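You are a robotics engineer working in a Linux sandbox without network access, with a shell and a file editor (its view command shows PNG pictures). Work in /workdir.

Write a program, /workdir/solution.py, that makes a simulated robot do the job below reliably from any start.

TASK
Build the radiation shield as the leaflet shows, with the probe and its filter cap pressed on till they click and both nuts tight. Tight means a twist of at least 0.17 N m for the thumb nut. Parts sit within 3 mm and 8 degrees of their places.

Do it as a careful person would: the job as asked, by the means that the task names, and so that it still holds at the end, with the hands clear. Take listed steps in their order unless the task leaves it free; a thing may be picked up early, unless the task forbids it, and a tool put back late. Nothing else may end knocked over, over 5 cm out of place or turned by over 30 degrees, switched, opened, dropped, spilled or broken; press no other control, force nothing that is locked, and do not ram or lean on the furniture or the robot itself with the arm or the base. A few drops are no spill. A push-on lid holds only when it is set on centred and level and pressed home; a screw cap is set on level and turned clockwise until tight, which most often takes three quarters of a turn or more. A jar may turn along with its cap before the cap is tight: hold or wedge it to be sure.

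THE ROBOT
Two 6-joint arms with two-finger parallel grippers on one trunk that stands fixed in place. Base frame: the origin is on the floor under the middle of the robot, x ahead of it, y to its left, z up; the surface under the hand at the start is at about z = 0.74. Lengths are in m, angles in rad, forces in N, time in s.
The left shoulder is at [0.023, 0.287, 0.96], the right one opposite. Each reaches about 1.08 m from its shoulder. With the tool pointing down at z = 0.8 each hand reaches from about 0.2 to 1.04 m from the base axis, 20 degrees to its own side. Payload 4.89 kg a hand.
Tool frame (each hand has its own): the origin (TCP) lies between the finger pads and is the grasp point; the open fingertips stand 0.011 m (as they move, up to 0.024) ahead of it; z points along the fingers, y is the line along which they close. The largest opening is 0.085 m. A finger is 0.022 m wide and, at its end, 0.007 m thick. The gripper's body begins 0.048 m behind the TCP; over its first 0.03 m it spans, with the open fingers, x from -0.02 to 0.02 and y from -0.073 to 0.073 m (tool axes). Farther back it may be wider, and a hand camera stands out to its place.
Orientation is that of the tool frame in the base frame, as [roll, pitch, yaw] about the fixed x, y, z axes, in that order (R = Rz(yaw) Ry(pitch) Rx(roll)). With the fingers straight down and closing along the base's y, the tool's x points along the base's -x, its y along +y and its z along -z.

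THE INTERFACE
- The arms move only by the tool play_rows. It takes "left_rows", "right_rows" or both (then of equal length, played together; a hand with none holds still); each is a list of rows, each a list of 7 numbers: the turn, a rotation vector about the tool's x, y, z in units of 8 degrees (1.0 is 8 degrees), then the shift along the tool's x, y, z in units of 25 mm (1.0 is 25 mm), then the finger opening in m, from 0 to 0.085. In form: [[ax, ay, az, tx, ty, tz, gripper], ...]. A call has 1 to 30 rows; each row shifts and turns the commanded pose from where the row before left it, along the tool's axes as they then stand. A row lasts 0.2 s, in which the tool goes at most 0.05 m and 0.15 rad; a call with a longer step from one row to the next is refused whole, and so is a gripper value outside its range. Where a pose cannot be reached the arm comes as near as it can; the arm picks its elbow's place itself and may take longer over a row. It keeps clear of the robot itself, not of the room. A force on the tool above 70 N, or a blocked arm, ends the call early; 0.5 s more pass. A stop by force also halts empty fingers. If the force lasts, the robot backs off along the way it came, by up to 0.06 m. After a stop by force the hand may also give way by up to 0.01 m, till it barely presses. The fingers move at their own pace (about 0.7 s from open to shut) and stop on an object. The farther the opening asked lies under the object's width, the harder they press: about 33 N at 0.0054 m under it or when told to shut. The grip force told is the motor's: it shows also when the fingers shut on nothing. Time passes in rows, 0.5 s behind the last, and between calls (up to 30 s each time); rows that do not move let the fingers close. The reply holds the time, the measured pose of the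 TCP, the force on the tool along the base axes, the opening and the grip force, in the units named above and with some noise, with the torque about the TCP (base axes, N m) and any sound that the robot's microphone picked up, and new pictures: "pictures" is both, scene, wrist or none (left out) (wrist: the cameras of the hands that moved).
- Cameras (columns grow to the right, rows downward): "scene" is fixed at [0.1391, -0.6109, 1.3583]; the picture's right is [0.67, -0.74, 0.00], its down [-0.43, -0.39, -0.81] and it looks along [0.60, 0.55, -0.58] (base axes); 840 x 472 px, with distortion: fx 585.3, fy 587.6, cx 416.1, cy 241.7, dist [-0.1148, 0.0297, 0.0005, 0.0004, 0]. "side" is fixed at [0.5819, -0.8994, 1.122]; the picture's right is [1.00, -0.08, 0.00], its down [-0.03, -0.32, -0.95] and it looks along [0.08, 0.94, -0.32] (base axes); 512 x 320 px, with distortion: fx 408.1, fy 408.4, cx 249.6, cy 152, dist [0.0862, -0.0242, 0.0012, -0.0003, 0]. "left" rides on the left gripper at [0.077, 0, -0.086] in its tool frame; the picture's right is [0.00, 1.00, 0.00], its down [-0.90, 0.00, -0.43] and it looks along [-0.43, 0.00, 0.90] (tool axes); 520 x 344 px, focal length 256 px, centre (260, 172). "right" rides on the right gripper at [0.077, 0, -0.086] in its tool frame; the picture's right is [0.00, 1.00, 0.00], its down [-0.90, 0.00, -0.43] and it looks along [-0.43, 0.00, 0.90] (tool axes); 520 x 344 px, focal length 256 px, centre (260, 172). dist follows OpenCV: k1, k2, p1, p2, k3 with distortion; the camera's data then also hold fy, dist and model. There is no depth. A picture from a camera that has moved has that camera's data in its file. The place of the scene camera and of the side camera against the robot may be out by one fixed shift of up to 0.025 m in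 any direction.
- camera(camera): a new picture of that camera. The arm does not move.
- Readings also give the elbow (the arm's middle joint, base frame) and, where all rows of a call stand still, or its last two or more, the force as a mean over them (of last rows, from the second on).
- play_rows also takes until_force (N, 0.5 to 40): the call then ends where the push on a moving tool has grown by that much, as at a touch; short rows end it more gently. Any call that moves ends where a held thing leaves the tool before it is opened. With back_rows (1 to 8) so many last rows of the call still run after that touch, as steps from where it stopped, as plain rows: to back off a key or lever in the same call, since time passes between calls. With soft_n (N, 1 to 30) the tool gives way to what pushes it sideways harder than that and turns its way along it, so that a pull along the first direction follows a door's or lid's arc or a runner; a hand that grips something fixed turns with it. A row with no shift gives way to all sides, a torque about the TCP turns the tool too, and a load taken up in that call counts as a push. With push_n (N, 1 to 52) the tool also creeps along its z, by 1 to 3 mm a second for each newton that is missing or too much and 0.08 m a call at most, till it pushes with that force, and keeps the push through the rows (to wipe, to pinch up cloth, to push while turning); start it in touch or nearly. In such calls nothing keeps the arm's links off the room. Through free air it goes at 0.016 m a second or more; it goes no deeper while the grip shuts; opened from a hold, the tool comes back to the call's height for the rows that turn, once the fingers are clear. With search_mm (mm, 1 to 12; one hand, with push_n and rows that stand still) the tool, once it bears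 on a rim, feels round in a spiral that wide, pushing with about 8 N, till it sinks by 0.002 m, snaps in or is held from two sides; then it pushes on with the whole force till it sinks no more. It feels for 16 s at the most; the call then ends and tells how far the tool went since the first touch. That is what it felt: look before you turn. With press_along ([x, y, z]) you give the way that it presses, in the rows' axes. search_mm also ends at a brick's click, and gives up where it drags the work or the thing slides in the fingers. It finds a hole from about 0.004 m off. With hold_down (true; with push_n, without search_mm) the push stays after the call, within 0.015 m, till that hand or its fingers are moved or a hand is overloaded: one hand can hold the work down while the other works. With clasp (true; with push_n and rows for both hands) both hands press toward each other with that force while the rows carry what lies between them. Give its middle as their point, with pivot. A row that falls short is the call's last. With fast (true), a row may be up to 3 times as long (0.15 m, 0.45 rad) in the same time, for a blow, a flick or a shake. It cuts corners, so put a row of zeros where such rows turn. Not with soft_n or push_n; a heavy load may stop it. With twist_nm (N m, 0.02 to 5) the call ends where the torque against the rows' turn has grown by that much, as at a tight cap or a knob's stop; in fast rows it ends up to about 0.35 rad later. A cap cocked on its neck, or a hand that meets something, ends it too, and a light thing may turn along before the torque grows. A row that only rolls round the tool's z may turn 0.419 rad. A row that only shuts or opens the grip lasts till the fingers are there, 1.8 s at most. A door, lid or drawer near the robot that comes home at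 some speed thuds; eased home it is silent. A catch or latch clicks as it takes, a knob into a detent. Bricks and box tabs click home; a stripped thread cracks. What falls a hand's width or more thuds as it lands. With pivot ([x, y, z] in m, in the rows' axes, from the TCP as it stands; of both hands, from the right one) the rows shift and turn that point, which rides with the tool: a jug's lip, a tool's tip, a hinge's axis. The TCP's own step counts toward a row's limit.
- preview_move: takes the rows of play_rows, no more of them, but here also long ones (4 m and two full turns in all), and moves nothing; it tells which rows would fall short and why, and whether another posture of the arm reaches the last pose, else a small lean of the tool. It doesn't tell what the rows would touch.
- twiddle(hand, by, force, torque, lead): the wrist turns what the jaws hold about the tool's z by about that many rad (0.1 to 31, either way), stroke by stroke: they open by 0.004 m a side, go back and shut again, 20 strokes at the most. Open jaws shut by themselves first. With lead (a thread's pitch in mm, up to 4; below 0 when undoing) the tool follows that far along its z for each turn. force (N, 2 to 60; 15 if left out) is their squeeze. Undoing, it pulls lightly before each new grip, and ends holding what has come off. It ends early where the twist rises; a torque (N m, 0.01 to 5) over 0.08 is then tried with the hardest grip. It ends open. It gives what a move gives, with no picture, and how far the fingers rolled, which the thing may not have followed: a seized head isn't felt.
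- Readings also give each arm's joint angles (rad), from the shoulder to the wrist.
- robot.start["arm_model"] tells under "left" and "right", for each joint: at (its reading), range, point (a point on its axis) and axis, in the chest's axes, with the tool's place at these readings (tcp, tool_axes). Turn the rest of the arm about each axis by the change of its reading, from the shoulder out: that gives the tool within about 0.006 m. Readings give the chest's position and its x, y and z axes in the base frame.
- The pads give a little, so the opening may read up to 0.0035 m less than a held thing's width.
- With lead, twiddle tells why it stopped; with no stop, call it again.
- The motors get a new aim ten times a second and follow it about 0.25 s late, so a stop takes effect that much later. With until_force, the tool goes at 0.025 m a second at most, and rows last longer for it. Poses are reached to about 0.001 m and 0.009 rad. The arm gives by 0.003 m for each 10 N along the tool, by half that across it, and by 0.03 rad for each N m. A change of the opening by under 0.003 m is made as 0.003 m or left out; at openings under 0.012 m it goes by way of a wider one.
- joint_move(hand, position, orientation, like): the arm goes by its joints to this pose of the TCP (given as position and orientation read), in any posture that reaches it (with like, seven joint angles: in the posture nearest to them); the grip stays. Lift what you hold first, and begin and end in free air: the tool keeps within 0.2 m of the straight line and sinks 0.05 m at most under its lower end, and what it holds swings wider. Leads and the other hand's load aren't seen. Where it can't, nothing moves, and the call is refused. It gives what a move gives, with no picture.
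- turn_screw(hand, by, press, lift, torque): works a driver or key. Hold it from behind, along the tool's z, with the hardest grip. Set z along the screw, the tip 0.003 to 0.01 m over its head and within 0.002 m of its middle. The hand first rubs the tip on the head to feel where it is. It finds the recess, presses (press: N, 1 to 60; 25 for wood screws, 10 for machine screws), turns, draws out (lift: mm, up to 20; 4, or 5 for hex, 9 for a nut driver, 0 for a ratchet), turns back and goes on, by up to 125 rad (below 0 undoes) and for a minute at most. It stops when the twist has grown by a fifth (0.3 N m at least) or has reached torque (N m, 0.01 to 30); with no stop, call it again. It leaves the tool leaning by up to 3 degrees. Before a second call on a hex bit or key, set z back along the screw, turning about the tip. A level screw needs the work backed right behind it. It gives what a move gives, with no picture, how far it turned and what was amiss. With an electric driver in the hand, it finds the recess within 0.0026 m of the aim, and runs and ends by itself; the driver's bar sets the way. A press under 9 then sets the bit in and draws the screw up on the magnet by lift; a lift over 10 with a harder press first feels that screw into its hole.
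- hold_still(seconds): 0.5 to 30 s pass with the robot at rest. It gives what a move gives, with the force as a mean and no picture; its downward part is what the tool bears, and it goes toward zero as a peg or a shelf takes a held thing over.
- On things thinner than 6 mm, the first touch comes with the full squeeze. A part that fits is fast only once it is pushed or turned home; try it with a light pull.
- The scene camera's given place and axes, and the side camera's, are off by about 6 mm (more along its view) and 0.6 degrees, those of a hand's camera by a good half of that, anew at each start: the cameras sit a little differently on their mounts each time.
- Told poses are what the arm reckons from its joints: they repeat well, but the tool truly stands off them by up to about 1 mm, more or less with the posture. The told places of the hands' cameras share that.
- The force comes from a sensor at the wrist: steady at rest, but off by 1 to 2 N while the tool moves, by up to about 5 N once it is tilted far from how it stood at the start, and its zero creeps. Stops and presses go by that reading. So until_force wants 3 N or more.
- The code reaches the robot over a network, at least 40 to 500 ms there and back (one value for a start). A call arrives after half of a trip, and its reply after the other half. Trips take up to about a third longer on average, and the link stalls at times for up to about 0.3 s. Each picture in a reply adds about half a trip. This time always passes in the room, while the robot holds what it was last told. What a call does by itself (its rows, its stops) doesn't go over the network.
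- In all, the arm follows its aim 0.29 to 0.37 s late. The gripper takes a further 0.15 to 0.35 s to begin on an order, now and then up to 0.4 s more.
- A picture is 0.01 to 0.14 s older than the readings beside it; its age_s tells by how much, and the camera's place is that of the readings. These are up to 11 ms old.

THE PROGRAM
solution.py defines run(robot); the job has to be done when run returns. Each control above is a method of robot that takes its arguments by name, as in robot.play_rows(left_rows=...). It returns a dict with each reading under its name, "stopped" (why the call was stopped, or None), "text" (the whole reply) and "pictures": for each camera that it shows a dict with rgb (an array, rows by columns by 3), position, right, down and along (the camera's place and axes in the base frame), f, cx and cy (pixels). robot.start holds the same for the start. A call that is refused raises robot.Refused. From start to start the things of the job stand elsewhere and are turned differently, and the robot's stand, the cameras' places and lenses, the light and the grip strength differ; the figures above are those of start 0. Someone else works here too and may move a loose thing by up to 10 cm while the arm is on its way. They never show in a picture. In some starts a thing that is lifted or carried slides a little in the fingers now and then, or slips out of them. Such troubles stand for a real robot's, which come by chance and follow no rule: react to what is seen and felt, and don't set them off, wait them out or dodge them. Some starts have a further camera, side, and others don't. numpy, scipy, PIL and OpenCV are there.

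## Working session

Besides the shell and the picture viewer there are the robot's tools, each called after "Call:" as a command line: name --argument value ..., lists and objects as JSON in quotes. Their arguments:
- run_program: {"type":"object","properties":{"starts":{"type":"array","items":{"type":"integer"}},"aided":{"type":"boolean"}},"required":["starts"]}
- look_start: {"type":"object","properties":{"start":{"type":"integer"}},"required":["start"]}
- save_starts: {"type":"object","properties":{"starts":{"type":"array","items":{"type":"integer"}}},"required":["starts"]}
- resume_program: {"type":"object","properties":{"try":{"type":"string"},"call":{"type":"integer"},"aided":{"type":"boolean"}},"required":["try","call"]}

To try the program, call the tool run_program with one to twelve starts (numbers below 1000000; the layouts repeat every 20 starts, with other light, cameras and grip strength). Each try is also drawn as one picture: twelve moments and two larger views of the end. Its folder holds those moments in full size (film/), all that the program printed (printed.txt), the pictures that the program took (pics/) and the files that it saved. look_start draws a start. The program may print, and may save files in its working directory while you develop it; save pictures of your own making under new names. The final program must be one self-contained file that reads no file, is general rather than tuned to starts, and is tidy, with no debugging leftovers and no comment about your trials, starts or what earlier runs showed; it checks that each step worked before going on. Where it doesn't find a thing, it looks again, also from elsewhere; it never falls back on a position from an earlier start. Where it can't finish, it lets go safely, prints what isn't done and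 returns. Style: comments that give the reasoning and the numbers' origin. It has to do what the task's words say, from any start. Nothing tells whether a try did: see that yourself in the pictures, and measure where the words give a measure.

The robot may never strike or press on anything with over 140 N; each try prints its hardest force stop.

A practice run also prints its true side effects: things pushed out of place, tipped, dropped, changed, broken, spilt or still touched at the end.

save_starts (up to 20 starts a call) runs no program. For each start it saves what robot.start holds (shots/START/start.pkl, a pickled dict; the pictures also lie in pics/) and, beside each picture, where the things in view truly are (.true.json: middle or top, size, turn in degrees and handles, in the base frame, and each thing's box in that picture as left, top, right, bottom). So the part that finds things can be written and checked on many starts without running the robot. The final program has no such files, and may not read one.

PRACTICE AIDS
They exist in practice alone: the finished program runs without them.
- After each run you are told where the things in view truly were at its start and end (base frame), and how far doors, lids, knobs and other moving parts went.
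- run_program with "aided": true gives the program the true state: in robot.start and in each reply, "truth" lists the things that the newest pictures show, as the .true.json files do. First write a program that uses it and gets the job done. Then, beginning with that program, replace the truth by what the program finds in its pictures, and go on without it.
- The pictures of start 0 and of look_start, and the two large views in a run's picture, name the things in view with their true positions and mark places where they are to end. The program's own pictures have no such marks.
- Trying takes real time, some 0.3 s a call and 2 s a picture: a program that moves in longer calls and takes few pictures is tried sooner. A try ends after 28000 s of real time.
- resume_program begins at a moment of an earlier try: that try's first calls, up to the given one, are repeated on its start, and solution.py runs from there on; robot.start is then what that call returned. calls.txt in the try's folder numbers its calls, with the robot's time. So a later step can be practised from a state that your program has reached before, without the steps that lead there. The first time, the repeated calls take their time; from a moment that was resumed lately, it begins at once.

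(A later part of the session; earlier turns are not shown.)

Call:
run_program --starts '[115,118,400,404,405,408,409,411,412,417,418,419]' --aided true

```text
start 115: the program ran to its end; ended at 1605 s after 390 calls; force stops 1, the hardest at 70 N; side effects: none; picture: runs/019_start115/film.png
truly, at the start (base frame, m): rod spacer middle [0.589, -0.131, 0.747], turned 155.0 degrees; rod spacer middle [0.251, -0.297, 0.747], turned -17.0 degrees; louvre plate middle [0.342, 0.307, 0.757], turned -173.0 degrees; rod spacer middle [0.374, -0.275, 0.757], turned -92.0 degrees; rod spacer middle [0.407, -0.247, 0.757], turned -171.0 degrees; louvre plate middle [0.303, 0.075, 0.757], turned 113.0 degrees; rod spacer middle [0.291, -0.392, 0.747], turned 48.0 degrees; rod spacer middle [0.37, -0.301, 0.757], turned 176.0 degrees; louvre plate middle [0.563, 0.291, 0.757], turned -93.0 degrees; rod spacer middle [0.369, -0.248, 0.757], turned 89.0 degrees; rod spacer middle [0.379, -0.185, 0.757], turned -93.0 degrees; louvre plate middle [0.495, 0.135, 0.757], turned -90.0 degrees; rod spacer middle [0.296, -0.226, 0.757], turned -50.0 degrees; rod spacer middle [0.59, -0.349, 0.747], turned -1.0 degrees; shield roof middle [0.495, -0.17, 0.763], turned -90.0 degrees; air probe middle [0.618, -0.248, 0.748], turned -173.0 degrees
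truly, at the end (base frame, m): rod spacer middle [0.451, -0.044, 0.801], turned 123.0 degrees; rod spacer middle [0.45, 0.023, 0.801], turned 46.0 degrees; louvre plate middle [0.451, -0.011, 0.787], turned 90.0 degrees; rod spacer middle [0.45, -0.044, 0.835], turned -91.0 degrees; rod spacer middle [0.45, -0.044, 0.818], turned -148.0 degrees; louvre plate middle [0.45, -0.01, 0.804], turned 90.0 degrees; rod spacer middle [0.45, 0.022, 0.784], turned 52.0 degrees; rod spacer middle [0.45, 0.022, 0.835], turned -153.0 degrees; louvre plate middle [0.45, -0.011, 0.77], turned -90.0 degrees; rod spacer middle [0.45, 0.023, 0.818], turned 167.0 degrees; rod spacer middle [0.451, -0.044, 0.767], turned -57.0 degrees; louvre plate middle [0.451, -0.01, 0.821], turned -90.0 degrees; rod spacer middle [0.45, 0.022, 0.767], turned -19.0 degrees; rod spacer middle [0.451, -0.044, 0.784], turned 77.0 degrees; shield roof middle [0.451, -0.011, 0.844], turned -90.0 degrees; air probe middle [0.45, -0.011, 0.787], turned -165.0 degrees
Trouble with the filter cap: the force on the tool passed its limit at 70 N (the readings are from after the stop).
The shield is built.
end sim 1605 real 3266 cpu 176

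start 118: the program ran to its end; ended at 2058 s after 556 calls; force stops 0; side effects: none; picture: runs/019_start118/film.png
truly, at the start (base frame, m): rod spacer middle [0.364, -0.086, 0.757], turned -103.0 degrees; rod spacer middle [0.397, -0.117, 0.757], turned 71.0 degrees; louvre plate middle [0.483, 0.243, 0.757], turned -161.0 degrees; rod spacer middle [0.698, -0.235, 0.746], turned -94.0 degrees; rod spacer middle [0.394, -0.326, 0.757], turned -175.0 degrees; louvre plate middle [0.396, 0.025, 0.757], turned 46.0 degrees; rod spacer middle [0.37, -0.456, 0.747], turned 114.0 degrees; rod spacer middle [0.374, -0.226, 0.757], turned -58.0 degrees; louvre plate middle [0.683, 0.239, 0.757], turned 172.0 degrees; rod spacer middle [0.516, -0.298, 0.757], turned 121.0 degrees; rod spacer middle [0.625, -0.312, 0.757], turned 69.0 degrees; louvre plate middle [0.639, 0.091, 0.757], turned -115.0 degrees; rod spacer middle [0.432, -0.236, 0.757], turned -56.0 degrees; rod spacer middle [0.655, -0.437, 0.746], turned 2.0 degrees; shield roof middle [0.595, -0.22, 0.763], turned -90.0 degrees; air probe middle [0.438, -0.33, 0.758], turned 46.0 degrees
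truly, at the end (base frame, m): rod spacer middle [0.55, -0.026, 0.801], turned -89.0 degrees; rod spacer middle [0.55, -0.093, 0.801], turned 54.0 degrees; louvre plate middle [0.551, -0.061, 0.77], turned 91.0 degrees; rod spacer middle [0.55, -0.093, 0.835], turned -90.0 degrees; rod spacer middle [0.551, -0.027, 0.784], turned -140.0 degrees; louvre plate middle [0.55, -0.059, 0.787], turned 90.0 degrees; rod spacer middle [0.551, -0.027, 0.767], turned -41.0 degrees; louvre plate middle [0.551, -0.059, 0.821], turned 90.0 degrees; rod spacer middle [0.55, -0.027, 0.818], turned 167.0 degrees; rod spacer middle [0.55, -0.093, 0.784], turned 117.0 degrees; louvre plate middle [0.55, -0.06, 0.804], turned -90.0 degrees; rod spacer middle [0.551, -0.093, 0.767], turned 13.0 degrees; shield roof middle [0.551, -0.061, 0.844], turned -90.0 degrees; air probe middle [0.55, -0.06, 0.786], turned 90.0 degrees; thumb nut middle [0.55, -0.027, 0.855], turned -80.0 degrees; thumb nut middle [0.55, -0.093, 0.855], turned 89.0 degrees
Trouble with louvre plate 4: the louvre plate has shifted in the hand.
Trouble with louvre plate 4: the louvre plate did not go on.
Trouble with the left thumb nut: the held thing left the tool.
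The shield is built.
end sim 2058 real 3720 cpu 212

start 400: the program ran to its end; ended at 1974 s after 440 calls; force stops 0; side effects: none; picture: runs/019_start400/film.png
truly, at the start (base frame, m): rod spacer middle [0.641, -0.172, 0.757], turned -157.0 degrees; rod spacer middle [0.885, -0.066, 0.757], turned -34.0 degrees; louvre plate middle [0.673, 0.363, 0.755], turned -129.0 degrees; rod spacer middle [0.69, -0.274, 0.757], turned 9.0 degrees; rod spacer middle [0.643, -0.314, 0.757], turned 75.0 degrees; louvre plate middle [0.644, -0.012, 0.757], turned -30.0 degrees; rod spacer middle [0.757, -0.212, 0.757], turned 105.0 degrees; rod spacer middle [0.722, -0.272, 0.757], turned -170.0 degrees; louvre plate middle [0.884, 0.276, 0.757], turned -11.0 degrees; rod spacer middle [0.641, -0.281, 0.757], turned -15.0 degrees; rod spacer middle [0.704, -0.307, 0.757], turned 41.0 degrees; louvre plate middle [0.845, 0.135, 0.757], turned -90.0 degrees; rod spacer middle [0.625, -0.383, 0.747], turned 43.0 degrees; rod spacer middle [0.809, -0.4, 0.747], turned -19.0 degrees; shield roof middle [0.845, -0.17, 0.763], turned -90.0 degrees; air probe middle [0.715, -0.191, 0.758], turned 94.0 degrees
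truly, at the end (base frame, m): rod spacer middle [0.801, -0.042, 0.784], turned -137.0 degrees; rod spacer middle [0.8, -0.042, 0.767], turned 163.0 degrees; louvre plate middle [0.801, -0.009, 0.821], turned 90.0 degrees; rod spacer middle [0.8, -0.042, 0.818], turned -77.0 degrees; rod spacer middle [0.8, 0.023, 0.835], turned 22.0 degrees; louvre plate middle [0.801, -0.009, 0.804], turned -90.0 degrees; rod spacer middle [0.8, 0.024, 0.767], turned 147.0 degrees; rod spacer middle [0.8, 0.024, 0.818], turned -159.0 degrees; louvre plate middle [0.801, -0.008, 0.787], turned -90.0 degrees; rod spacer middle [0.8, -0.041, 0.835], turned -63.0 degrees; rod spacer middle [0.801, 0.024, 0.801], turned 100.0 degrees; louvre plate middle [0.801, -0.008, 0.77], turned -90.0 degrees; rod spacer middle [0.8, -0.041, 0.801], turned 74.0 degrees; rod spacer middle [0.801, 0.024, 0.784], turned 74.0 degrees; shield roof middle [0.8, -0.01, 0.844], turned -91.0 degrees; air probe middle [0.8, -0.009, 0.786], turned -90.0 degrees
Trouble with the right spacer under louvre plate 4: the held thing left the tool.
Trouble with the right spacer under louvre plate 4: the held thing left the tool.
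The shield is built.
end sim 1973 real 3078 cpu 191

start 404: the program ran to its end; ended at 1633 s after 382 calls; force stops 0; side effects: none; picture: runs/019_start404/film.png
truly, at the start (base frame, m): rod spacer middle [0.39, -0.243, 0.746], turned -79.0 degrees; rod spacer middle [0.471, -0.176, 0.757], turned -67.0 degrees; louvre plate middle [0.497, 0.218, 0.757], turned 22.0 degrees; rod spacer middle [0.446, -0.465, 0.757], turned -10.0 degrees; rod spacer middle [0.621, -0.375, 0.757], turned -38.0 degrees; louvre plate middle [0.451, -0.041, 0.757], turned 162.0 degrees; rod spacer middle [0.568, -0.344, 0.757], turned -111.0 degrees; rod spacer middle [0.726, -0.364, 0.757], turned -66.0 degrees; louvre plate middle [0.645, 0.18, 0.757], turned -90.0 degrees; rod spacer middle [0.728, -0.302, 0.757], turned 175.0 degrees; rod spacer middle [0.483, -0.281, 0.757], turned -165.0 degrees; louvre plate middle [0.634, 0.045, 0.757], turned 77.0 degrees; rod spacer middle [0.433, -0.515, 0.747], turned 32.0 degrees; rod spacer middle [0.535, -0.518, 0.747], turned -2.0 degrees; shield roof middle [0.645, -0.27, 0.763], turned -90.0 degrees; air probe middle [0.442, -0.358, 0.758], turned 150.0 degrees
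truly, at the end (base frame, m): rod spacer middle [0.6, -0.078, 0.835], turned -105.0 degrees; rod spacer middle [0.6, -0.077, 0.767], turned -60.0 degrees; louvre plate middle [0.601, -0.111, 0.77], turned -90.0 degrees; rod spacer middle [0.601, -0.143, 0.767], turned 61.0 degrees; rod spacer middle [0.6, -0.143, 0.835], turned -7.0 degrees; louvre plate middle [0.6, -0.11, 0.821], turned 90.0 degrees; rod spacer middle [0.6, -0.078, 0.818], turned -65.0 degrees; rod spacer middle [0.601, -0.143, 0.784], turned -19.0 degrees; louvre plate middle [0.601, -0.11, 0.787], turned -90.0 degrees; rod spacer middle [0.601, -0.143, 0.801], turned -139.0 degrees; rod spacer middle [0.6, -0.078, 0.784], turned -125.0 degrees; louvre plate middle [0.601, -0.109, 0.804], turned 90.0 degrees; rod spacer middle [0.601, -0.077, 0.801], turned 106.0 degrees; rod spacer middle [0.6, -0.144, 0.818], turned 74.0 degrees; shield roof middle [0.601, -0.111, 0.844], turned -90.0 degrees; air probe middle [0.6, -0.11, 0.786], turned -13.0 degrees
The shield is built.
end sim 1633 real 3150 cpu 147

start 405: the program ran to its end; ended at 2227 s after 571 calls; force stops 0; side effects: none; picture: runs/019_start405/film.png
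truly, at the start (base frame, m): rod spacer middle [0.313, -0.312, 0.757], turned -50.0 degrees; rod spacer middle [0.373, -0.021, 0.757], turned -176.0 degrees; louvre plate middle [0.384, 0.246, 0.757], turned -89.0 degrees; rod spacer middle [0.367, -0.323, 0.757], turned -111.0 degrees; rod spacer middle [0.367, -0.357, 0.757], turned -158.0 degrees; louvre plate middle [0.338, -0.114, 0.757], turned 102.0 degrees; rod spacer middle [0.331, -0.487, 0.747], turned 51.0 degrees; rod spacer middle [0.455, -0.299, 0.757], turned -179.0 degrees; louvre plate middle [0.545, 0.18, 0.757], turned -90.0 degrees; rod spacer middle [0.563, -0.349, 0.757], turned -94.0 degrees; rod spacer middle [0.496, -0.39, 0.757], turned -159.0 degrees; louvre plate middle [0.545, 0.035, 0.757], turned -90.0 degrees; rod spacer middle [0.43, -0.359, 0.757], turned 9.0 degrees; rod spacer middle [0.6, -0.465, 0.757], turned 34.0 degrees; shield roof middle [0.531, -0.267, 0.763], turned -180.0 degrees; air probe middle [0.609, -0.354, 0.758], turned 60.0 degrees
truly, at the end (base frame, m): rod spacer middle [0.5, -0.143, 0.784], turned 5.0 degrees; rod spacer middle [0.499, -0.142, 0.767], turned -168.0 degrees; louvre plate middle [0.5, -0.109, 0.787], turned -90.0 degrees; rod spacer middle [0.499, -0.143, 0.818], turned -80.0 degrees; rod spacer middle [0.499, -0.077, 0.818], turned -94.0 degrees; louvre plate middle [0.5, -0.11, 0.77], turned 90.0 degrees; rod spacer middle [0.499, -0.143, 0.801], turned 89.0 degrees; rod spacer middle [0.499, -0.077, 0.801], turned -134.0 degrees; louvre plate middle [0.5, -0.11, 0.804], turned -91.0 degrees; rod spacer middle [0.5, -0.077, 0.784], turned -30.0 degrees; louvre plate middle [0.5, -0.11, 0.821], turned -90.0 degrees; rod spacer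 middle [0.499, -0.077, 0.767], turned 71.0 degrees; shield roof middle [0.499, -0.111, 0.844], turned -91.0 degrees; air probe middle [0.499, -0.11, 0.786], turned 90.0 degrees; filter cap middle [0.499, -0.11, 0.81], turned -65.0 degrees; thumb nut middle [0.499, -0.143, 0.855], turned -154.0 degrees
Trouble with the filter cap: the held thing left the tool.
Trouble with the right spacer under louvre plate 2: the held thing left the tool.
Trouble with the right spacer under the roof: the held thing left the tool.
Trouble with the right spacer under the roof: the spacer did not go on.
The shield is built.
end sim 2227 real 3705 cpu 232

start 408: the program ran to its end; ended at 1661 s after 415 calls; force stops 0; side effects: none; picture: runs/019_start408/film.png
truly, at the start (base frame, m): rod spacer middle [0.425, -0.104, 0.757], turned 83.0 degrees; rod spacer middle [0.647, -0.037, 0.757], turned 103.0 degrees; louvre plate middle [0.432, 0.374, 0.754], turned -103.0 degrees; rod spacer middle [0.386, -0.243, 0.757], turned 69.0 degrees; rod spacer middle [0.479, -0.28, 0.757], turned -4.0 degrees; louvre plate middle [0.405, -0.009, 0.757], turned -13.0 degrees; rod spacer middle [0.516, -0.245, 0.757], turned 5.0 degrees; rod spacer middle [0.69, -0.241, 0.747], turned 30.0 degrees; louvre plate middle [0.634, 0.28, 0.757], turned -103.0 degrees; rod spacer middle [0.376, -0.338, 0.757], turned 119.0 degrees; rod spacer middle [0.473, -0.242, 0.757], turned -111.0 degrees; louvre plate middle [0.595, 0.135, 0.757], turned -90.0 degrees; rod spacer middle [0.387, -0.177, 0.757], turned 130.0 degrees; rod spacer middle [0.517, -0.345, 0.757], turned -49.0 degrees; shield roof middle [0.572, -0.161, 0.763], turned -81.0 degrees; air probe middle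 [0.693, -0.178, 0.748], turned -1.0 degrees
truly, at the end (base frame, m): rod spacer middle [0.55, -0.042, 0.767], turned 124.0 degrees; louvre plate middle [0.55, -0.01, 0.821], turned 90.0 degrees; rod spacer middle [0.55, -0.042, 0.784], turned 115.0 degrees; rod spacer middle [0.55, -0.042, 0.835], turned 27.0 degrees; louvre plate middle [0.55, -0.009, 0.787], turned 90.0 degrees; rod spacer middle [0.55, 0.023, 0.801], turned 60.0 degrees; louvre plate middle [0.55, -0.009, 0.804], turned -90.0 degrees; rod spacer middle [0.55, 0.024, 0.784], turned -163.0 degrees; louvre plate middle [0.549, -0.009, 0.77], turned -90.0 degrees; rod spacer middle [0.55, 0.023, 0.835], turned -16.0 degrees; shield roof middle [0.551, -0.01, 0.844], turned -90.0 degrees; air probe middle [0.55, -0.009, 0.786], turned 16.0 degrees; filter cap middle [0.55, -0.009, 0.81], turned 93.0 degrees; thumb nut middle [0.55, -0.042, 0.854], turned 161.0 degrees; thumb nut middle [0.55, 0.024, 0.854], turned -67.0 degrees; wire brush middle [0.2, -0.68, 0.87], turned 180.0 degrees
Trouble with the right spacer under louvre plate 3: the held thing left the tool.
The shield is built.
end sim 1661 real 2974 cpu 171

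start 409: the program ran to its end; ended at 1655 s after 695 calls; force stops 0; side effects: none; picture: runs/019_start409/film.png
truly, at the start (base frame, m): rod spacer middle [0.578, 0.011, 0.757], turned 12.0 degrees; rod spacer middle [0.535, 0.019, 0.757], turned -8.0 degrees; louvre plate middle [0.313, 0.311, 0.757], turned 94.0 degrees; rod spacer middle [0.341, -0.323, 0.757], turned 66.0 degrees; rod spacer middle [0.285, -0.19, 0.757], turned 8.0 degrees; louvre plate middle [0.295, 0.157, 0.757], turned 115.0 degrees; rod spacer middle [0.557, -0.277, 0.757], turned 142.0 degrees; rod spacer middle [0.293, -0.362, 0.757], turned 57.0 degrees; louvre plate middle [0.552, 0.29, 0.757], turned -70.0 degrees; rod spacer middle [0.44, -0.193, 0.757], turned -139.0 degrees; rod spacer middle [0.35, -0.198, 0.757], turned 85.0 degrees; louvre plate middle [0.495, 0.135, 0.757], turned -90.0 degrees; rod spacer middle [0.299, -0.225, 0.757], turned -49.0 degrees; rod spacer middle [0.542, -0.322, 0.757], turned -153.0 degrees; shield roof middle [0.521, -0.143, 0.763], turned -179.0 degrees; air probe middle [0.405, -0.264, 0.758], turned 103.0 degrees
truly, at the end (base frame, m): rod spacer middle [0.578, 0.011, 0.757], turned 12.0 degrees; rod spacer middle [0.535, 0.019, 0.757], turned -8.0 degrees; louvre plate middle [0.38, 0.186, 0.766], turned 98.0 degrees; rod spacer middle [0.451, -0.044, 0.767], turned 146.0 degrees; rod spacer middle [0.285, -0.19, 0.757], turned 8.0 degrees; louvre plate middle [0.348, 0.151, 0.757], turned 119.0 degrees; rod spacer middle [0.557, -0.277, 0.757], turned 142.0 degrees; rod spacer middle [0.293, -0.362, 0.757], turned 57.0 degrees; louvre plate middle [0.552, 0.29, 0.757], turned -70.0 degrees; rod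 spacer middle [0.44, -0.193, 0.757], turned -139.0 degrees; rod spacer middle [0.451, 0.022, 0.767], turned 118.0 degrees; louvre plate middle [0.44, -0.014, 0.834], turned -67.0 degrees; rod spacer middle [0.299, -0.225, 0.757], turned -49.0 degrees; rod spacer middle [0.542, -0.322, 0.757], turned -153.0 degrees; shield roof middle [0.521, -0.143, 0.763], turned -179.0 degrees; air probe middle [0.451, -0.011, 0.786], turned 91.0 degrees
Trouble with louvre plate 1: the louvre plate is not where it was let go.
Trouble with louvre plate 1: the louvre plate has moved.
Trouble with louvre plate 1: the louvre plate did not go on.
Trouble with louvre plate 1: the louvre plate did not go on.
Trouble with louvre plate 1: the louvre plate did not go on.
Trouble with louvre plate 1: the louvre plate did not go on.
Trouble with clearing the hands: the held thing left the tool.
Not done: louvre plate 1, the right spacer under louvre plate 2, the left spacer under louvre plate 2, louvre plate 2, t
end sim 1655 real 2400 cpu 174

start 411: the program ran to its end; ended at 1648 s after 405 calls; force stops 0; side effects: none; picture: runs/019_start411/film.png
truly, at the start (base frame, m): rod spacer middle [0.808, -0.058, 0.757], turned 99.0 degrees; rod spacer middle [0.576, -0.038, 0.757], turned -149.0 degrees; louvre plate middle [0.562, 0.328, 0.757], turned -6.0 degrees; rod spacer middle [0.529, -0.309, 0.757], turned 11.0 degrees; rod spacer middle [0.636, -0.228, 0.757], turned 119.0 degrees; louvre plate middle [0.537, 0.108, 0.757], turned -35.0 degrees; rod spacer middle [0.564, -0.21, 0.757], turned 12.0 degrees; rod spacer middle [0.842, -0.186, 0.746], turned -93.0 degrees; louvre plate middle [0.745, 0.28, 0.757], turned -90.0 degrees; rod spacer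 middle [0.526, -0.218, 0.757], turned -127.0 degrees; rod spacer middle [0.622, -0.194, 0.757], turned 18.0 degrees; louvre plate middle [0.691, 0.151, 0.757], turned -180.0 degrees; rod spacer middle [0.654, -0.185, 0.757], turned 108.0 degrees; rod spacer middle [0.861, -0.286, 0.747], turned -118.0 degrees; shield roof middle [0.745, -0.17, 0.763], turned -90.0 degrees; air probe middle [0.525, -0.343, 0.758], turned -20.0 degrees
truly, at the end (base frame, m): rod spacer middle [0.7, -0.043, 0.784], turned -42.0 degrees; rod spacer middle [0.701, 0.023, 0.767], turned -139.0 degrees; louvre plate middle [0.701, -0.011, 0.821], turned -91.0 degrees; rod spacer middle [0.7, -0.043, 0.767], turned 40.0 degrees; rod spacer middle [0.701, -0.043, 0.818], turned 134.0 degrees; louvre plate middle [0.701, -0.01, 0.804], turned -91.0 degrees; rod spacer middle [0.701, 0.023, 0.801], turned 44.0 degrees; rod spacer middle [0.701, 0.022, 0.835], turned 80.0 degrees; louvre plate middle [0.7, -0.01, 0.77], turned -90.0 degrees; rod spacer middle [0.7, -0.043, 0.801], turned -95.0 degrees; rod spacer middle [0.7, -0.043, 0.835], turned 29.0 degrees; louvre plate middle [0.701, -0.009, 0.787], turned 90.0 degrees; rod spacer middle [0.701, 0.022, 0.818], turned 136.0 degrees; rod spacer middle [0.701, 0.023, 0.784], turned -78.0 degrees; shield roof middle [0.7, -0.011, 0.844], turned -90.0 degrees; air probe middle [0.701, -0.01, 0.787], turned -75.0 degrees
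Trouble with the right spacer under louvre plate 1: the spacer has moved.
The shield is built.
end sim 1648 real 2874 cpu 163

start 412: the program ran to its end; ended at 1620 s after 398 calls; force stops 0; side effects: none; picture: runs/019_start412/film.png
truly, at the start (base frame, m): rod spacer middle [0.501, -0.054, 0.747], turned -158.0 degrees; rod spacer middle [0.823, -0.154, 0.757], turned -7.0 degrees; louvre plate middle [0.609, 0.355, 0.756], turned 9.0 degrees; rod spacer middle [0.517, -0.355, 0.757], turned -139.0 degrees; rod spacer middle [0.68, -0.25, 0.757], turned -147.0 degrees; louvre plate middle [0.595, 0.135, 0.757], turned -90.0 degrees; rod spacer middle [0.633, -0.223, 0.757], turned -21.0 degrees; rod spacer middle [0.639, -0.178, 0.757], turned 27.0 degrees; louvre plate middle [0.745, 0.28, 0.757], turned -90.0 degrees; rod spacer middle [0.573, -0.199, 0.757], turned -76.0 degrees; rod spacer middle [0.597, -0.241, 0.757], turned -18.0 degrees; louvre plate middle [0.745, 0.135, 0.757], turned -90.0 degrees; rod spacer middle [0.541, -0.213, 0.757], turned -96.0 degrees; rod spacer middle [0.688, -0.329, 0.757], turned -134.0 degrees; shield roof middle [0.745, -0.17, 0.763], turned -90.0 degrees; air probe middle [0.714, -0.253, 0.758], turned 79.0 degrees
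truly, at the end (base frame, m): rod spacer middle [0.7, -0.042, 0.818], turned -129.0 degrees; rod spacer middle [0.7, 0.023, 0.835], turned 8.0 degrees; louvre plate middle [0.701, -0.009, 0.821], turned -90.0 degrees; louvre plate middle [0.7, -0.009, 0.787], turned -91.0 degrees; rod spacer middle [0.7, 0.024, 0.801], turned 25.0 degrees; rod spacer middle [0.701, 0.024, 0.784], turned 48.0 degrees; louvre plate middle [0.7, -0.01, 0.804], turned -91.0 degrees; rod spacer middle [0.7, 0.023, 0.818], turned -46.0 degrees; louvre plate middle [0.701, -0.009, 0.77], turned -90.0 degrees; shield roof middle [0.7, -0.01, 0.844], turned -91.0 degrees; air probe middle [0.7, -0.009, 0.787], turned -105.0 degrees; filter cap middle [0.7, -0.009, 0.81], turned -5.0 degrees; thumb nut middle [0.7, -0.042, 0.854], turned 95.0 degrees; thumb nut middle [0.7, 0.024, 0.855], turned 28.0 degrees; wire brush middle [0.35, -0.68, 0.87], turned -180.0 degrees; base plate middle [0.35, -0.85, 0.856], turned -180.0 degrees
The shield is built.
end sim 1620 real 2936 cpu 163

start 417: the program ran to its end; ended at 1694 s after 400 calls; force stops 0; side effects: none; picture: runs/019_start417/film.png
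truly, at the start (base frame, m): rod spacer middle [0.795, -0.031, 0.757], turned 146.0 degrees; rod spacer middle [0.842, -0.075, 0.746], turned 91.0 degrees; louvre plate middle [0.559, 0.368, 0.754], turned -53.0 degrees; rod spacer middle [0.656, -0.257, 0.757], turned 153.0 degrees; rod spacer middle [0.544, -0.278, 0.757], turned -178.0 degrees; louvre plate middle [0.53, -0.083, 0.757], turned 137.0 degrees; rod spacer middle [0.638, -0.299, 0.757], turned -74.0 degrees; rod spacer middle [0.638, -0.204, 0.757], turned 99.0 degrees; louvre plate middle [0.745, 0.28, 0.757], turned -90.0 degrees; rod spacer middle [0.517, -0.209, 0.757], turned 21.0 degrees; rod spacer middle [0.517, -0.383, 0.747], turned 99.0 degrees; louvre plate middle [0.745, 0.135, 0.757], turned -90.0 degrees; rod spacer middle [0.597, -0.307, 0.757], turned 56.0 degrees; rod spacer middle [0.646, -0.396, 0.747], turned 38.0 degrees; shield roof middle [0.766, -0.172, 0.763], turned 0.0 degrees; air probe middle [0.601, -0.268, 0.758], turned 75.0 degrees
truly, at the end (base frame, m): rod spacer middle [0.7, -0.042, 0.767], turned 30.0 degrees; rod spacer middle [0.701, 0.023, 0.835], turned -135.0 degrees; louvre plate middle [0.701, -0.009, 0.821], turned -91.0 degrees; louvre plate middle [0.7, -0.009, 0.804], turned 90.0 degrees; louvre plate middle [0.7, -0.01, 0.787], turned -90.0 degrees; rod spacer middle [0.701, -0.042, 0.784], turned 41.0 degrees; louvre plate middle [0.701, -0.01, 0.77], turned -90.0 degrees; rod spacer middle [0.7, 0.023, 0.801], turned 97.0 degrees; shield roof middle [0.701, -0.01, 0.844], turned 90.0 degrees; air probe middle [0.7, -0.009, 0.786], turned -166.0 degrees; filter cap middle [0.7, -0.009, 0.81], turned 155.0 degrees; thumb nut middle [0.701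, 0.024, 0.854], turned 116.0 degrees; thumb nut middle [0.7, -0.042, 0.854], turned 11.0 degrees; wire brush middle [0.35, -0.68, 0.87], turned 180.0 degrees; base plate middle [0.35, -0.85, 0.856], turned -180.0 degrees
Trouble with louvre plate 4: the louvre plate has moved.
The shield is built.
end sim 1694 real 3087 cpu 170

start 418: the program ran to its end; ended at 1628 s after 391 calls; force stops 0; side effects: none; picture: runs/019_start418/film.png
truly, at the start (base frame, m): rod spacer middle [0.364, -0.086, 0.757], turned -103.0 degrees; rod spacer middle [0.397, -0.117, 0.757], turned 71.0 degrees; louvre plate middle [0.483, 0.243, 0.757], turned -161.0 degrees; rod spacer middle [0.698, -0.235, 0.746], turned -94.0 degrees; rod spacer middle [0.394, -0.326, 0.757], turned -175.0 degrees; louvre plate middle [0.396, 0.025, 0.757], turned 46.0 degrees; rod spacer middle [0.37, -0.456, 0.747], turned 114.0 degrees; rod spacer middle [0.374, -0.226, 0.757], turned -58.0 degrees; louvre plate middle [0.683, 0.239, 0.757], turned 172.0 degrees; rod spacer middle [0.516, -0.298, 0.757], turned 121.0 degrees; rod spacer middle [0.625, -0.312, 0.757], turned 69.0 degrees; louvre plate middle [0.639, 0.091, 0.757], turned -115.0 degrees; rod spacer middle [0.432, -0.236, 0.757], turned -56.0 degrees; rod spacer middle [0.655, -0.437, 0.746], turned 2.0 degrees; shield roof middle [0.595, -0.22, 0.763], turned -90.0 degrees; air probe middle [0.438, -0.33, 0.758], turned 46.0 degrees
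truly, at the end (base frame, m): rod spacer middle [0.55, -0.092, 0.801], turned 88.0 degrees; louvre plate middle [0.55, -0.059, 0.804], turned 90.0 degrees; rod spacer middle [0.55, -0.027, 0.835], turned -13.0 degrees; rod spacer middle [0.55, -0.092, 0.767], turned -142.0 degrees; louvre plate middle [0.55, -0.059, 0.787], turned 90.0 degrees; rod spacer middle [0.551, -0.092, 0.818], turned -172.0 degrees; louvre plate middle [0.551, -0.06, 0.821], turned 90.0 degrees; rod spacer middle [0.55, -0.027, 0.818], turned 169.0 degrees; rod spacer middle [0.551, -0.092, 0.784], turned 117.0 degrees; louvre plate middle [0.55, -0.06, 0.77], turned -90.0 degrees; rod spacer middle [0.551, -0.026, 0.767], turned 10.0 degrees; rod spacer middle [0.55, -0.092, 0.835], turned 44.0 degrees; shield roof middle [0.55, -0.06, 0.844], turned -91.0 degrees; air probe middle [0.55, -0.06, 0.786], turned 91.0 degrees; filter cap middle [0.55, -0.06, 0.81], turned 45.0 degrees; thumb nut middle [0.55, -0.027, 0.854], turned -63.0 degrees
The shield is built.
end sim 1628 real 2972 cpu 160

start 419: the program ran to its end; ended at 1796 s after 414 calls; force stops 0; side effects: none; picture: runs/019_start419/film.png
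truly, at the start (base frame, m): rod spacer middle [0.532, -0.134, 0.757], turned -150.0 degrees; rod spacer middle [0.486, 0.055, 0.746], turned -4.0 degrees; louvre plate middle [0.579, 0.345, 0.757], turned -179.0 degrees; rod spacer middle [0.725, -0.298, 0.757], turned -2.0 degrees; rod spacer middle [0.827, -0.235, 0.757], turned 28.0 degrees; louvre plate middle [0.595, 0.135, 0.757], turned -90.0 degrees; rod spacer middle [0.516, -0.305, 0.757], turned -36.0 degrees; rod spacer middle [0.561, -0.211, 0.757], turned -25.0 degrees; louvre plate middle [0.758, 0.274, 0.757], turned 171.0 degrees; rod spacer middle [0.559, -0.394, 0.747], turned -4.0 degrees; rod spacer middle [0.658, -0.248, 0.757], turned 59.0 degrees; louvre plate middle [0.79, 0.133, 0.757], turned 91.0 degrees; rod spacer middle [0.595, -0.181, 0.757], turned 44.0 degrees; rod spacer middle [0.815, -0.396, 0.747], turned -172.0 degrees; shield roof middle [0.745, -0.17, 0.763], turned -90.0 degrees; air probe middle [0.825, -0.263, 0.758], turned 86.0 degrees
truly, at the end (base frame, m): rod spacer middle [0.7, 0.023, 0.767], turned -148.0 degrees; rod spacer middle [0.699, 0.023, 0.835], turned -120.0 degrees; louvre plate middle [0.699, -0.009, 0.787], turned 90.0 degrees; rod spacer middle [0.699, -0.042, 0.835], turned 27.0 degrees; rod spacer middle [0.7, -0.042, 0.784], turned 120.0 degrees; louvre plate middle [0.7, -0.009, 0.821], turned -90.0 degrees; rod spacer middle [0.7, -0.042, 0.767], turned -15.0 degrees; rod spacer middle [0.7, 0.024, 0.784], turned -2.0 degrees; louvre plate middle [0.7, -0.009, 0.804], turned 90.0 degrees; rod spacer middle [0.699, 0.023, 0.818], turned 49.0 degrees; rod spacer middle [0.699, 0.024, 0.801], turned 104.0 degrees; louvre plate middle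 [0.7, -0.01, 0.77], turned 90.0 degrees; rod spacer middle [0.7, -0.042, 0.801], turned 74.0 degrees; rod spacer middle [0.699, -0.042, 0.818], turned -157.0 degrees; shield roof middle [0.7, -0.01, 0.844], turned -90.0 degrees; air probe middle [0.7, -0.009, 0.786], turned -105.0 degrees
Trouble with the left thumb nut: the held thing left the tool.
The shield is built.
end sim 1796 real 3034 cpu 157
```

```bash
cd /workdir && cat rl.py off.py && grep -n "" runs/019_start409/dev.txt | sed -n 25,75p | cut -c1-200
```

```text
exec(open('off.py').read())
SH={k.name:k for k in (SPACER,PLATE,ROOF,PROBE,CAP,NUT,RING,BASE)}
TN={SPACER:'rod spacer',PLATE:'louvre plate',ROOF:'shield roof',PROBE:'air probe',CAP:'filter cap',NUT:'thumb nut',BASE:'shield base'}
class Run:
    def __init__(s,name):
        s.dir=glob.glob('runs/'+name.replace('_','_start'))[0]; s.name=name; s.L=readlog(s.dir); r=Fake(); r.start=s.L[0][2]; s.job=Job(r); s.arms={a.side:a for a in s.job.arms}
        s.notes=[dict(e[2][1],i=i) for i,e in enumerate(s.L) if e[0]=='note']
        ex=[n for n in s.notes if n['name']=='explore'][0]
        for k,(p,R,b) in ex['cal'].items(): s.arms[k].mount=Pose(p,R); s.arms[k].bias=b
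        if 'bench' in ex:
            b=ex['bench']; B=s.job.bench=Bench(b['corner']+np.array([*Bench.CELLS,0])*MM/2); B.mat=s.obj(b['mat']); B.mat_half=b['mat_half']; B.fixed=b['fixed']; B.open=b['open']; s.state(ex)
    def state(s,n):
        B=s.job.bench; B.base,B.built,B.loose=s.obj(n['things']); return B
    def view(s,i):
        n,kw,rep,_=s.L[i]; a=s.arms['left' if 'left_rows' in kw else 'right']; a.reply=rep; a.aim=a.pose; v=View(a); v.index=i; v.reply=rep; return v
    def views(s,n): return [s.view(i) for i in range(n['i0'],n['i']) if s.L[i][1].get('pictures')]
    def obj(s,x):
        if isinstance(x,tuple):
            return {'Pose':lambda:Pose(x[1],x[2]),'Thing':lambda:Thing(SH[x[1]],Pose(x[2],x[3])),'Arm':lambda:s.arms[x[1]],'View':lambda:s.view(x[1]),'Shape':lambda:SH[x[1]]}[x[0]]()
        if isinstance(x,list): return [s.obj(v) for v in x]
        if isinstance(x,dict): f=Fake(); f.__dict__={k:s.obj(v) for k,v in x.items()}; return f
        return x
    def of(s,name): return [n for n in s.notes if n['name']==name]
    def time(s,n): return [e[2]['time'] for e in s.L[:n['i']] if e[0]!='note' and 'time' in e[2]][-1]
def true_near(rep,shape,p):
    T=rep.get('truth') or []; T=T['things'] if isinstance(T,dict) else T
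    c=[t for t in T if t['name']==TN[shape] and norm(t['centre']-p)<.025]
    return min(c,key=lambda t:norm(t['centre']-p)) if c else None
def label(im,t): im=im.copy(); cv2.putText(im,t,(2,11),0,0.4,(255,255,0),1); return im
# offline helpers: load the sources and replay logged pictures as Views
import os; os.environ['OMP_NUM_THREADS']='1'
import glob,pickle,json,time,sys
for _f in sorted(glob.glob('/workdir/src/*.py')): exec(compile(open(_f).read(),_f,'exec'))
np.set_printoptions(precision=2,suppress=True,linewidth=190)
def readlog(run):
    f=open(run+'/log.pkl','rb'); out=[]
    while True:
        try: out.append(pickle.load(f))
        except Exception: return out
class Fake: pass
_vi=View.__init__
def _vinit(s,a): _vi(s,a); s.pic=a.reply['pictures'][a.side]['rgb']
if 'mem' not in sys.argv[0]: View.__init__=_vinit
def load(run):
    L=readlog(run); r=Fake(); r.start=L[0][2]; arms={h:Arm(r,h) for h in('left','right')}; V=[]
    for i,(n,kw,rep,t) in enumerate(L):
        if n=='play_rows' and kw.get('pictures'):
            a=arms['left' if 'left_rows' in kw else 'right']; a.reply=rep; v=View(a); v.tag=L[i+1][2][0] if i+1<len(L) and L[i+1][0]=='note' else ''; v.i=i; v.reply=rep; V.append(v)
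    return arms,V
def survey_run(s): return 'runs/%s_start%d'%('010' if s<10 else '011',s)
def truth(s):
    T={}
    for f in glob.glob(f'shots/{s%20}/pics/*.true.json'):
        for t in json.load(open(f))['things']: T[(t['name'],*t['centre'])]=t
    return list(T.values())
def montage(ims,cols,out='v/a.png'):
    h=max(i.shape[0] for i in ims);w=max(i.shape[1] for i in ims)
    ims=[cv2.copyMakeBorder(np.uint8(np.clip(i,0,255)),0,h-i.shape[0]+2,0,w-i.shape[1]+2,0) for i in ims]
    while len(ims)%cols: ims.append(ims[0]*0)
    cv2.imwrite(out,np.vstack([np.hstack(ims[i:i+cols]) for i in range(0,len(ims),cols)])[...,::-1])
def crop(v,p,things=(),r=0.03,n=160):
    c=v.pixels(p); s=v.f*r/v.camera.local(p)[2]; k=n/(2*s)
    im=cv2.warpAffine(v.pic,np.array([[k,0,n/2-k*c[0]],[0,k,n/2-k*c[1]]]),(n,n),flags=cv2.INTER_CUBIC)
    for t in things:
        P,_=t.shape.edges(t.pose.local(v.camera.p),1.5*MM); P=t.pose(P); P=P[v.shows(P)] if len(P) else P
        for q in (v.pixels(P)-c)*k+n/2:
            if 0<=q[0]<n-1 and 0<=q[1]<n-1: im[int(q[1]+.5),int(q[0]+.5)]=(255,0,0)
    return im
def rgbmosaic(B,V,h=MAT):
    tot=np.zeros((*B.CELLS,4),np.float32); pts=B.place(np.dstack(np.indices(B.CELLS)))+(h-MAT)*UP
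    for v in V:
        w=np.clip(1-(norm((pts-v.camera.p)[...,:2])/0.35)**2,0,1)**8
        tot+=w[...,None]*sample(np.float32(np.dstack([v.pic,v.free])*v.free[...,None]),v.pixels(pts),cv2.INTER_LINEAR)
    return np.uint8(np.clip(tot[...,:3]/(tot[...,3:]+1e-9),0,255)).copy()
25: 344    base [450.5  -9.5] 0.1 0.84 1
26: 357    try 0 depth 67.6 short -0.1 [-0.3 -0.3] [0.1 0.1 0.4]
27: 370    base [450.3  -9.6] -0.1 0.76 2
28: 370    built spacer [-0.2 -0.1  0. ] 1.1 [0.67 0.46 0.22] 0.2 2
29: 378 PICK spacer right at [ 350. -198.  757.] lean 0 t0>0 az44 x0 d5 g5 dr32
30: 383    hover 0.88 [ 0. -0.  0.]
31: 395    sight 0.72 [-0.1  0.  -0.1] [-0. -0. -0.] 14.1 0.72
32: 395    base [450.3  -9.6] -0.3 0.79 1
33: 408    try 0 depth 67.7 short -0.2 [ 0.1 -0.3] [0.4 0.2 0.2]
34: 418    base [450.3  -9.4] -0.0 0.76 2
35: 418    built spacer [ 0.1 -0.4  0.4] 1.4 [0.66 0.4  0.28] 0.19 2
36: 431 PICK louvre plate left at [495. 135. 757.] lean 0 t0>0 az-90 x0 d4 g5 dr56
37: 437    hover 0.88 [-0.   0.1  0. ]
38: 448    sight 0.67 [ 0.7 -0.8  5.5] [5.1 0.7 6.4] 38.5 0.36
39: 453    try 0 depth 0.3 short 30.0 [ 0.3 -0.5] [-0.3 -0.2  0.7]
40: 456    sight 0.65 [-0.   0.2  0. ] [ 0.2 -0.   0.1] 38.5 0.65
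41: 460    try 1 depth 0.3 short 30.0 [ 0.  -0.2] [-0.3 -1.   1.4]
42: 466    try 2 depth 0.5 short 29.8 [ 0.5 -0. ] [ 0.1 -1.   1. ]
43: 471    try 3 depth 0.9 short 29.4 [-0.1 -0.4] [ 0.2 -0.7  1.1]
44: 476    try 4 depth 0.6 short 29.7 [ 0.5 -0.4] [-0.1 -1.   1.1]
45: 481    try 5 depth 0.6 short 29.7 [ 0.1 -0.6] [ 0.3 -0.6 -0.4]
46: 486    try 6 depth 0.9 short 29.4 [ 0.2 -0.4] [ 0.7 -0.1  1.3]
47: 491    try 7 depth 1.0 short 29.3 [ 0.1 -0. ] [ 0.  -0.5  0.4]
48: 494    sight 0.64 [-0.   0.1 -0.4] [-0.6 -0.3 -0.5] 38.1 0.64
49: 499    try 8 depth 0.5 short 29.7 [-0.3 -0.8] [-0.1 -0.3  1.2]
50: 504    try 9 depth 0.4 short 29.8 [ 0.4 -0.7] [ 0.3 -0.5  0.8]
51: 509    try 10 depth 1.1 short 29.1 [ 0.6 -0.3] [-0.2 -0.8  1. ]
52: 514    try 11 depth 3.5 short 26.7 [ 0.2 -0.8] [-0.5 -0.8 -0.5]
53: 520    try 12 depth 3.2 short 27.0 [ 0.8 -1.1] [ 0.  -1.2  0.8]
54: 525    try 13 depth 3.3 short 26.9 [ 0.4 -1. ] [ 0.1 -1.4  0.6]
55: 531    try 14 depth 3.5 short 26.7 [-0.2  0.2] [-0.4 -0.1  0.2]
56: 536    try 15 depth 3.3 short 26.9 [ 0.3 -0.4] [ 0.1 -0.6  0.9]
57: 542    try 16 depth 4.3 short 25.9 [ 0.2 -0.3] [-0.5 -1.6  0.1]
58: 547    rub 0 short 25.3 [ 0.8 -0.6]
59: 551    rub 1 short 24.5 [ 1.  -1.3]
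60: 556    rub 2 short 24.2 [ 1.  -1.6]
61: 561    rub 3 short 23.6 [ 1.6 -1.7]
62: 572    base [450.2  -9.8] 0.4 0.17 2
63: 572    built louvre plate [-1.4  2.8 71.7] 17.4 [0.04 0.03 0.04] 0.22 2
64: 592    base [450.8  -9.7] 0.4 0.32 2
65: 592    built louvre plate [-0.5  0.6 75.4] 15.2 [0.05 0.05 0.05] 0.19 2
66: 592 Trouble with louvre plate 1: the louvre plate is not where it was let go.
67: 693 PICK louvre plate left at [295. 157. 757.] lean 0 t0>0 az-89 x0 d4 g5 dr56
68: 698    hover 0.03 [0. 0. 0.]
69: 698 Trouble with louvre plate 1: the louvre plate has moved.
70: 788 PICK louvre plate left at [348. 151. 757.] lean 0 t0>0 az-89 x0 d4 g5 dr56
71: 793    hover 0.86 [0.  0.1 0.1]
72: 804    sight 0.65 [ 0.3 -0.4 -0.2] [0.2 0.5 0.5] 37.7 0.65
73: 809    try 0 depth -0.5 short 30.7 [-0.2 -0.2] [ 1.3 -0.5  1.9]
74: 812    sight 0.49 [-0.2 -0.2 -3.3] [-5.5  8.9  0.4] 38.1 0.28
75: 816    try 1 depth -0.9 short 31.2 [-0.3 -0.1] [-0.1  0.1  2. ]
```

```bash
cd /workdir && head -30 runs/019_start115/dev.txt | cut -c1-200
```

```text
 125 explored [10, 4, 1, 1, 1, 2, 1] [450.2  -9.8 760. ] [array([-0.1, -0.1, -0. ]), array([0.1, 0.1, 0. ])]
 168 PICK probe right at [ 618. -249.  748.] lean 90 t24>-64 az89 x3 d3 g5 dr0
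 174    hover 0.69 [-0.1  0.   0.1]
 189    sight 0.56 [0.1 0.  0.1] [-0.  0. -0.] 15.6 0.56
 189    base [450.2 -10.2] 0.0 0.71 1
 193    try 0 depth 1.8 short 6.2 [ 0.  -0.5] [ 1.   1.6 -1.9]
 209    base [449.8  -9.8] 0.1 0.65 2
 209    built probe [ 0.  -0.6  8.6] 0.1 [0.37 0.55 0.57] 0 2
 220    #65 heard: snap
 238    base [450.   -9.8] 0.1 0.64 2
 238    built probe [ 0.   0.2 -0.2] 1.1 [0.56 0.59 0.28] 0 2
 246 PICK filter cap right at [ 464. -404.  747.] lean 90 t14>-74 az90 x0 d3 g5 dr2
 252    hover 0.84 [ 0. -0.  0.]
 268    sight 0.61 [-0.2  0.2 -0.1] [0. 0. 0.] 16.0 0.61
 268    base [450.5 -10.2] 0.1 0.73 1
 273    try 0 depth 8.7 short -0.1 [-0.3 -0.1] [ 1.6  0.7 -1.9]
 287    base [450.3 -10. ] 0.1 0.66 2
 287    built filter cap [ 0.8 -0.6  0.6] 1.4 [0.73 0.73 0.59] 0 2
 292 Trouble with the filter cap: the force on the tool passed its limit at 70 N (the readings are from after the stop).
 299    base [450.6 -10. ] 0.3 0.66 2
 299    built filter cap [ 0.8 -0.6  0.1] 1.1 [0.79 0.78 0.54] 0 2
 315    #102 heard: snap
 329    base [450.7 -10. ] 0.3 0.67 2
 329    built filter cap [-0.  -0.4 -1. ] 1.7 [0.78 0.43 0.38] 0 2
 336 PICK spacer right at [ 379. -185.  757.] lean 0 t0>0 az45 x0 d5 g5 dr32
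 341    hover 0.85 [-0.   0.1 -0.1]
 352    sight 0.65 [-0.1 -0.1 -0. ] [-0. -0. -0.] 14.0 0.65
 352    base [450.8  -9.4] 0.2 0.71 1
 365    try 0 depth 68.4 short -0.9 [0.2 0.2] [0.3 0.5 0.9]
 379    base [450.5 -10.2] 0.1 0.65 2
```

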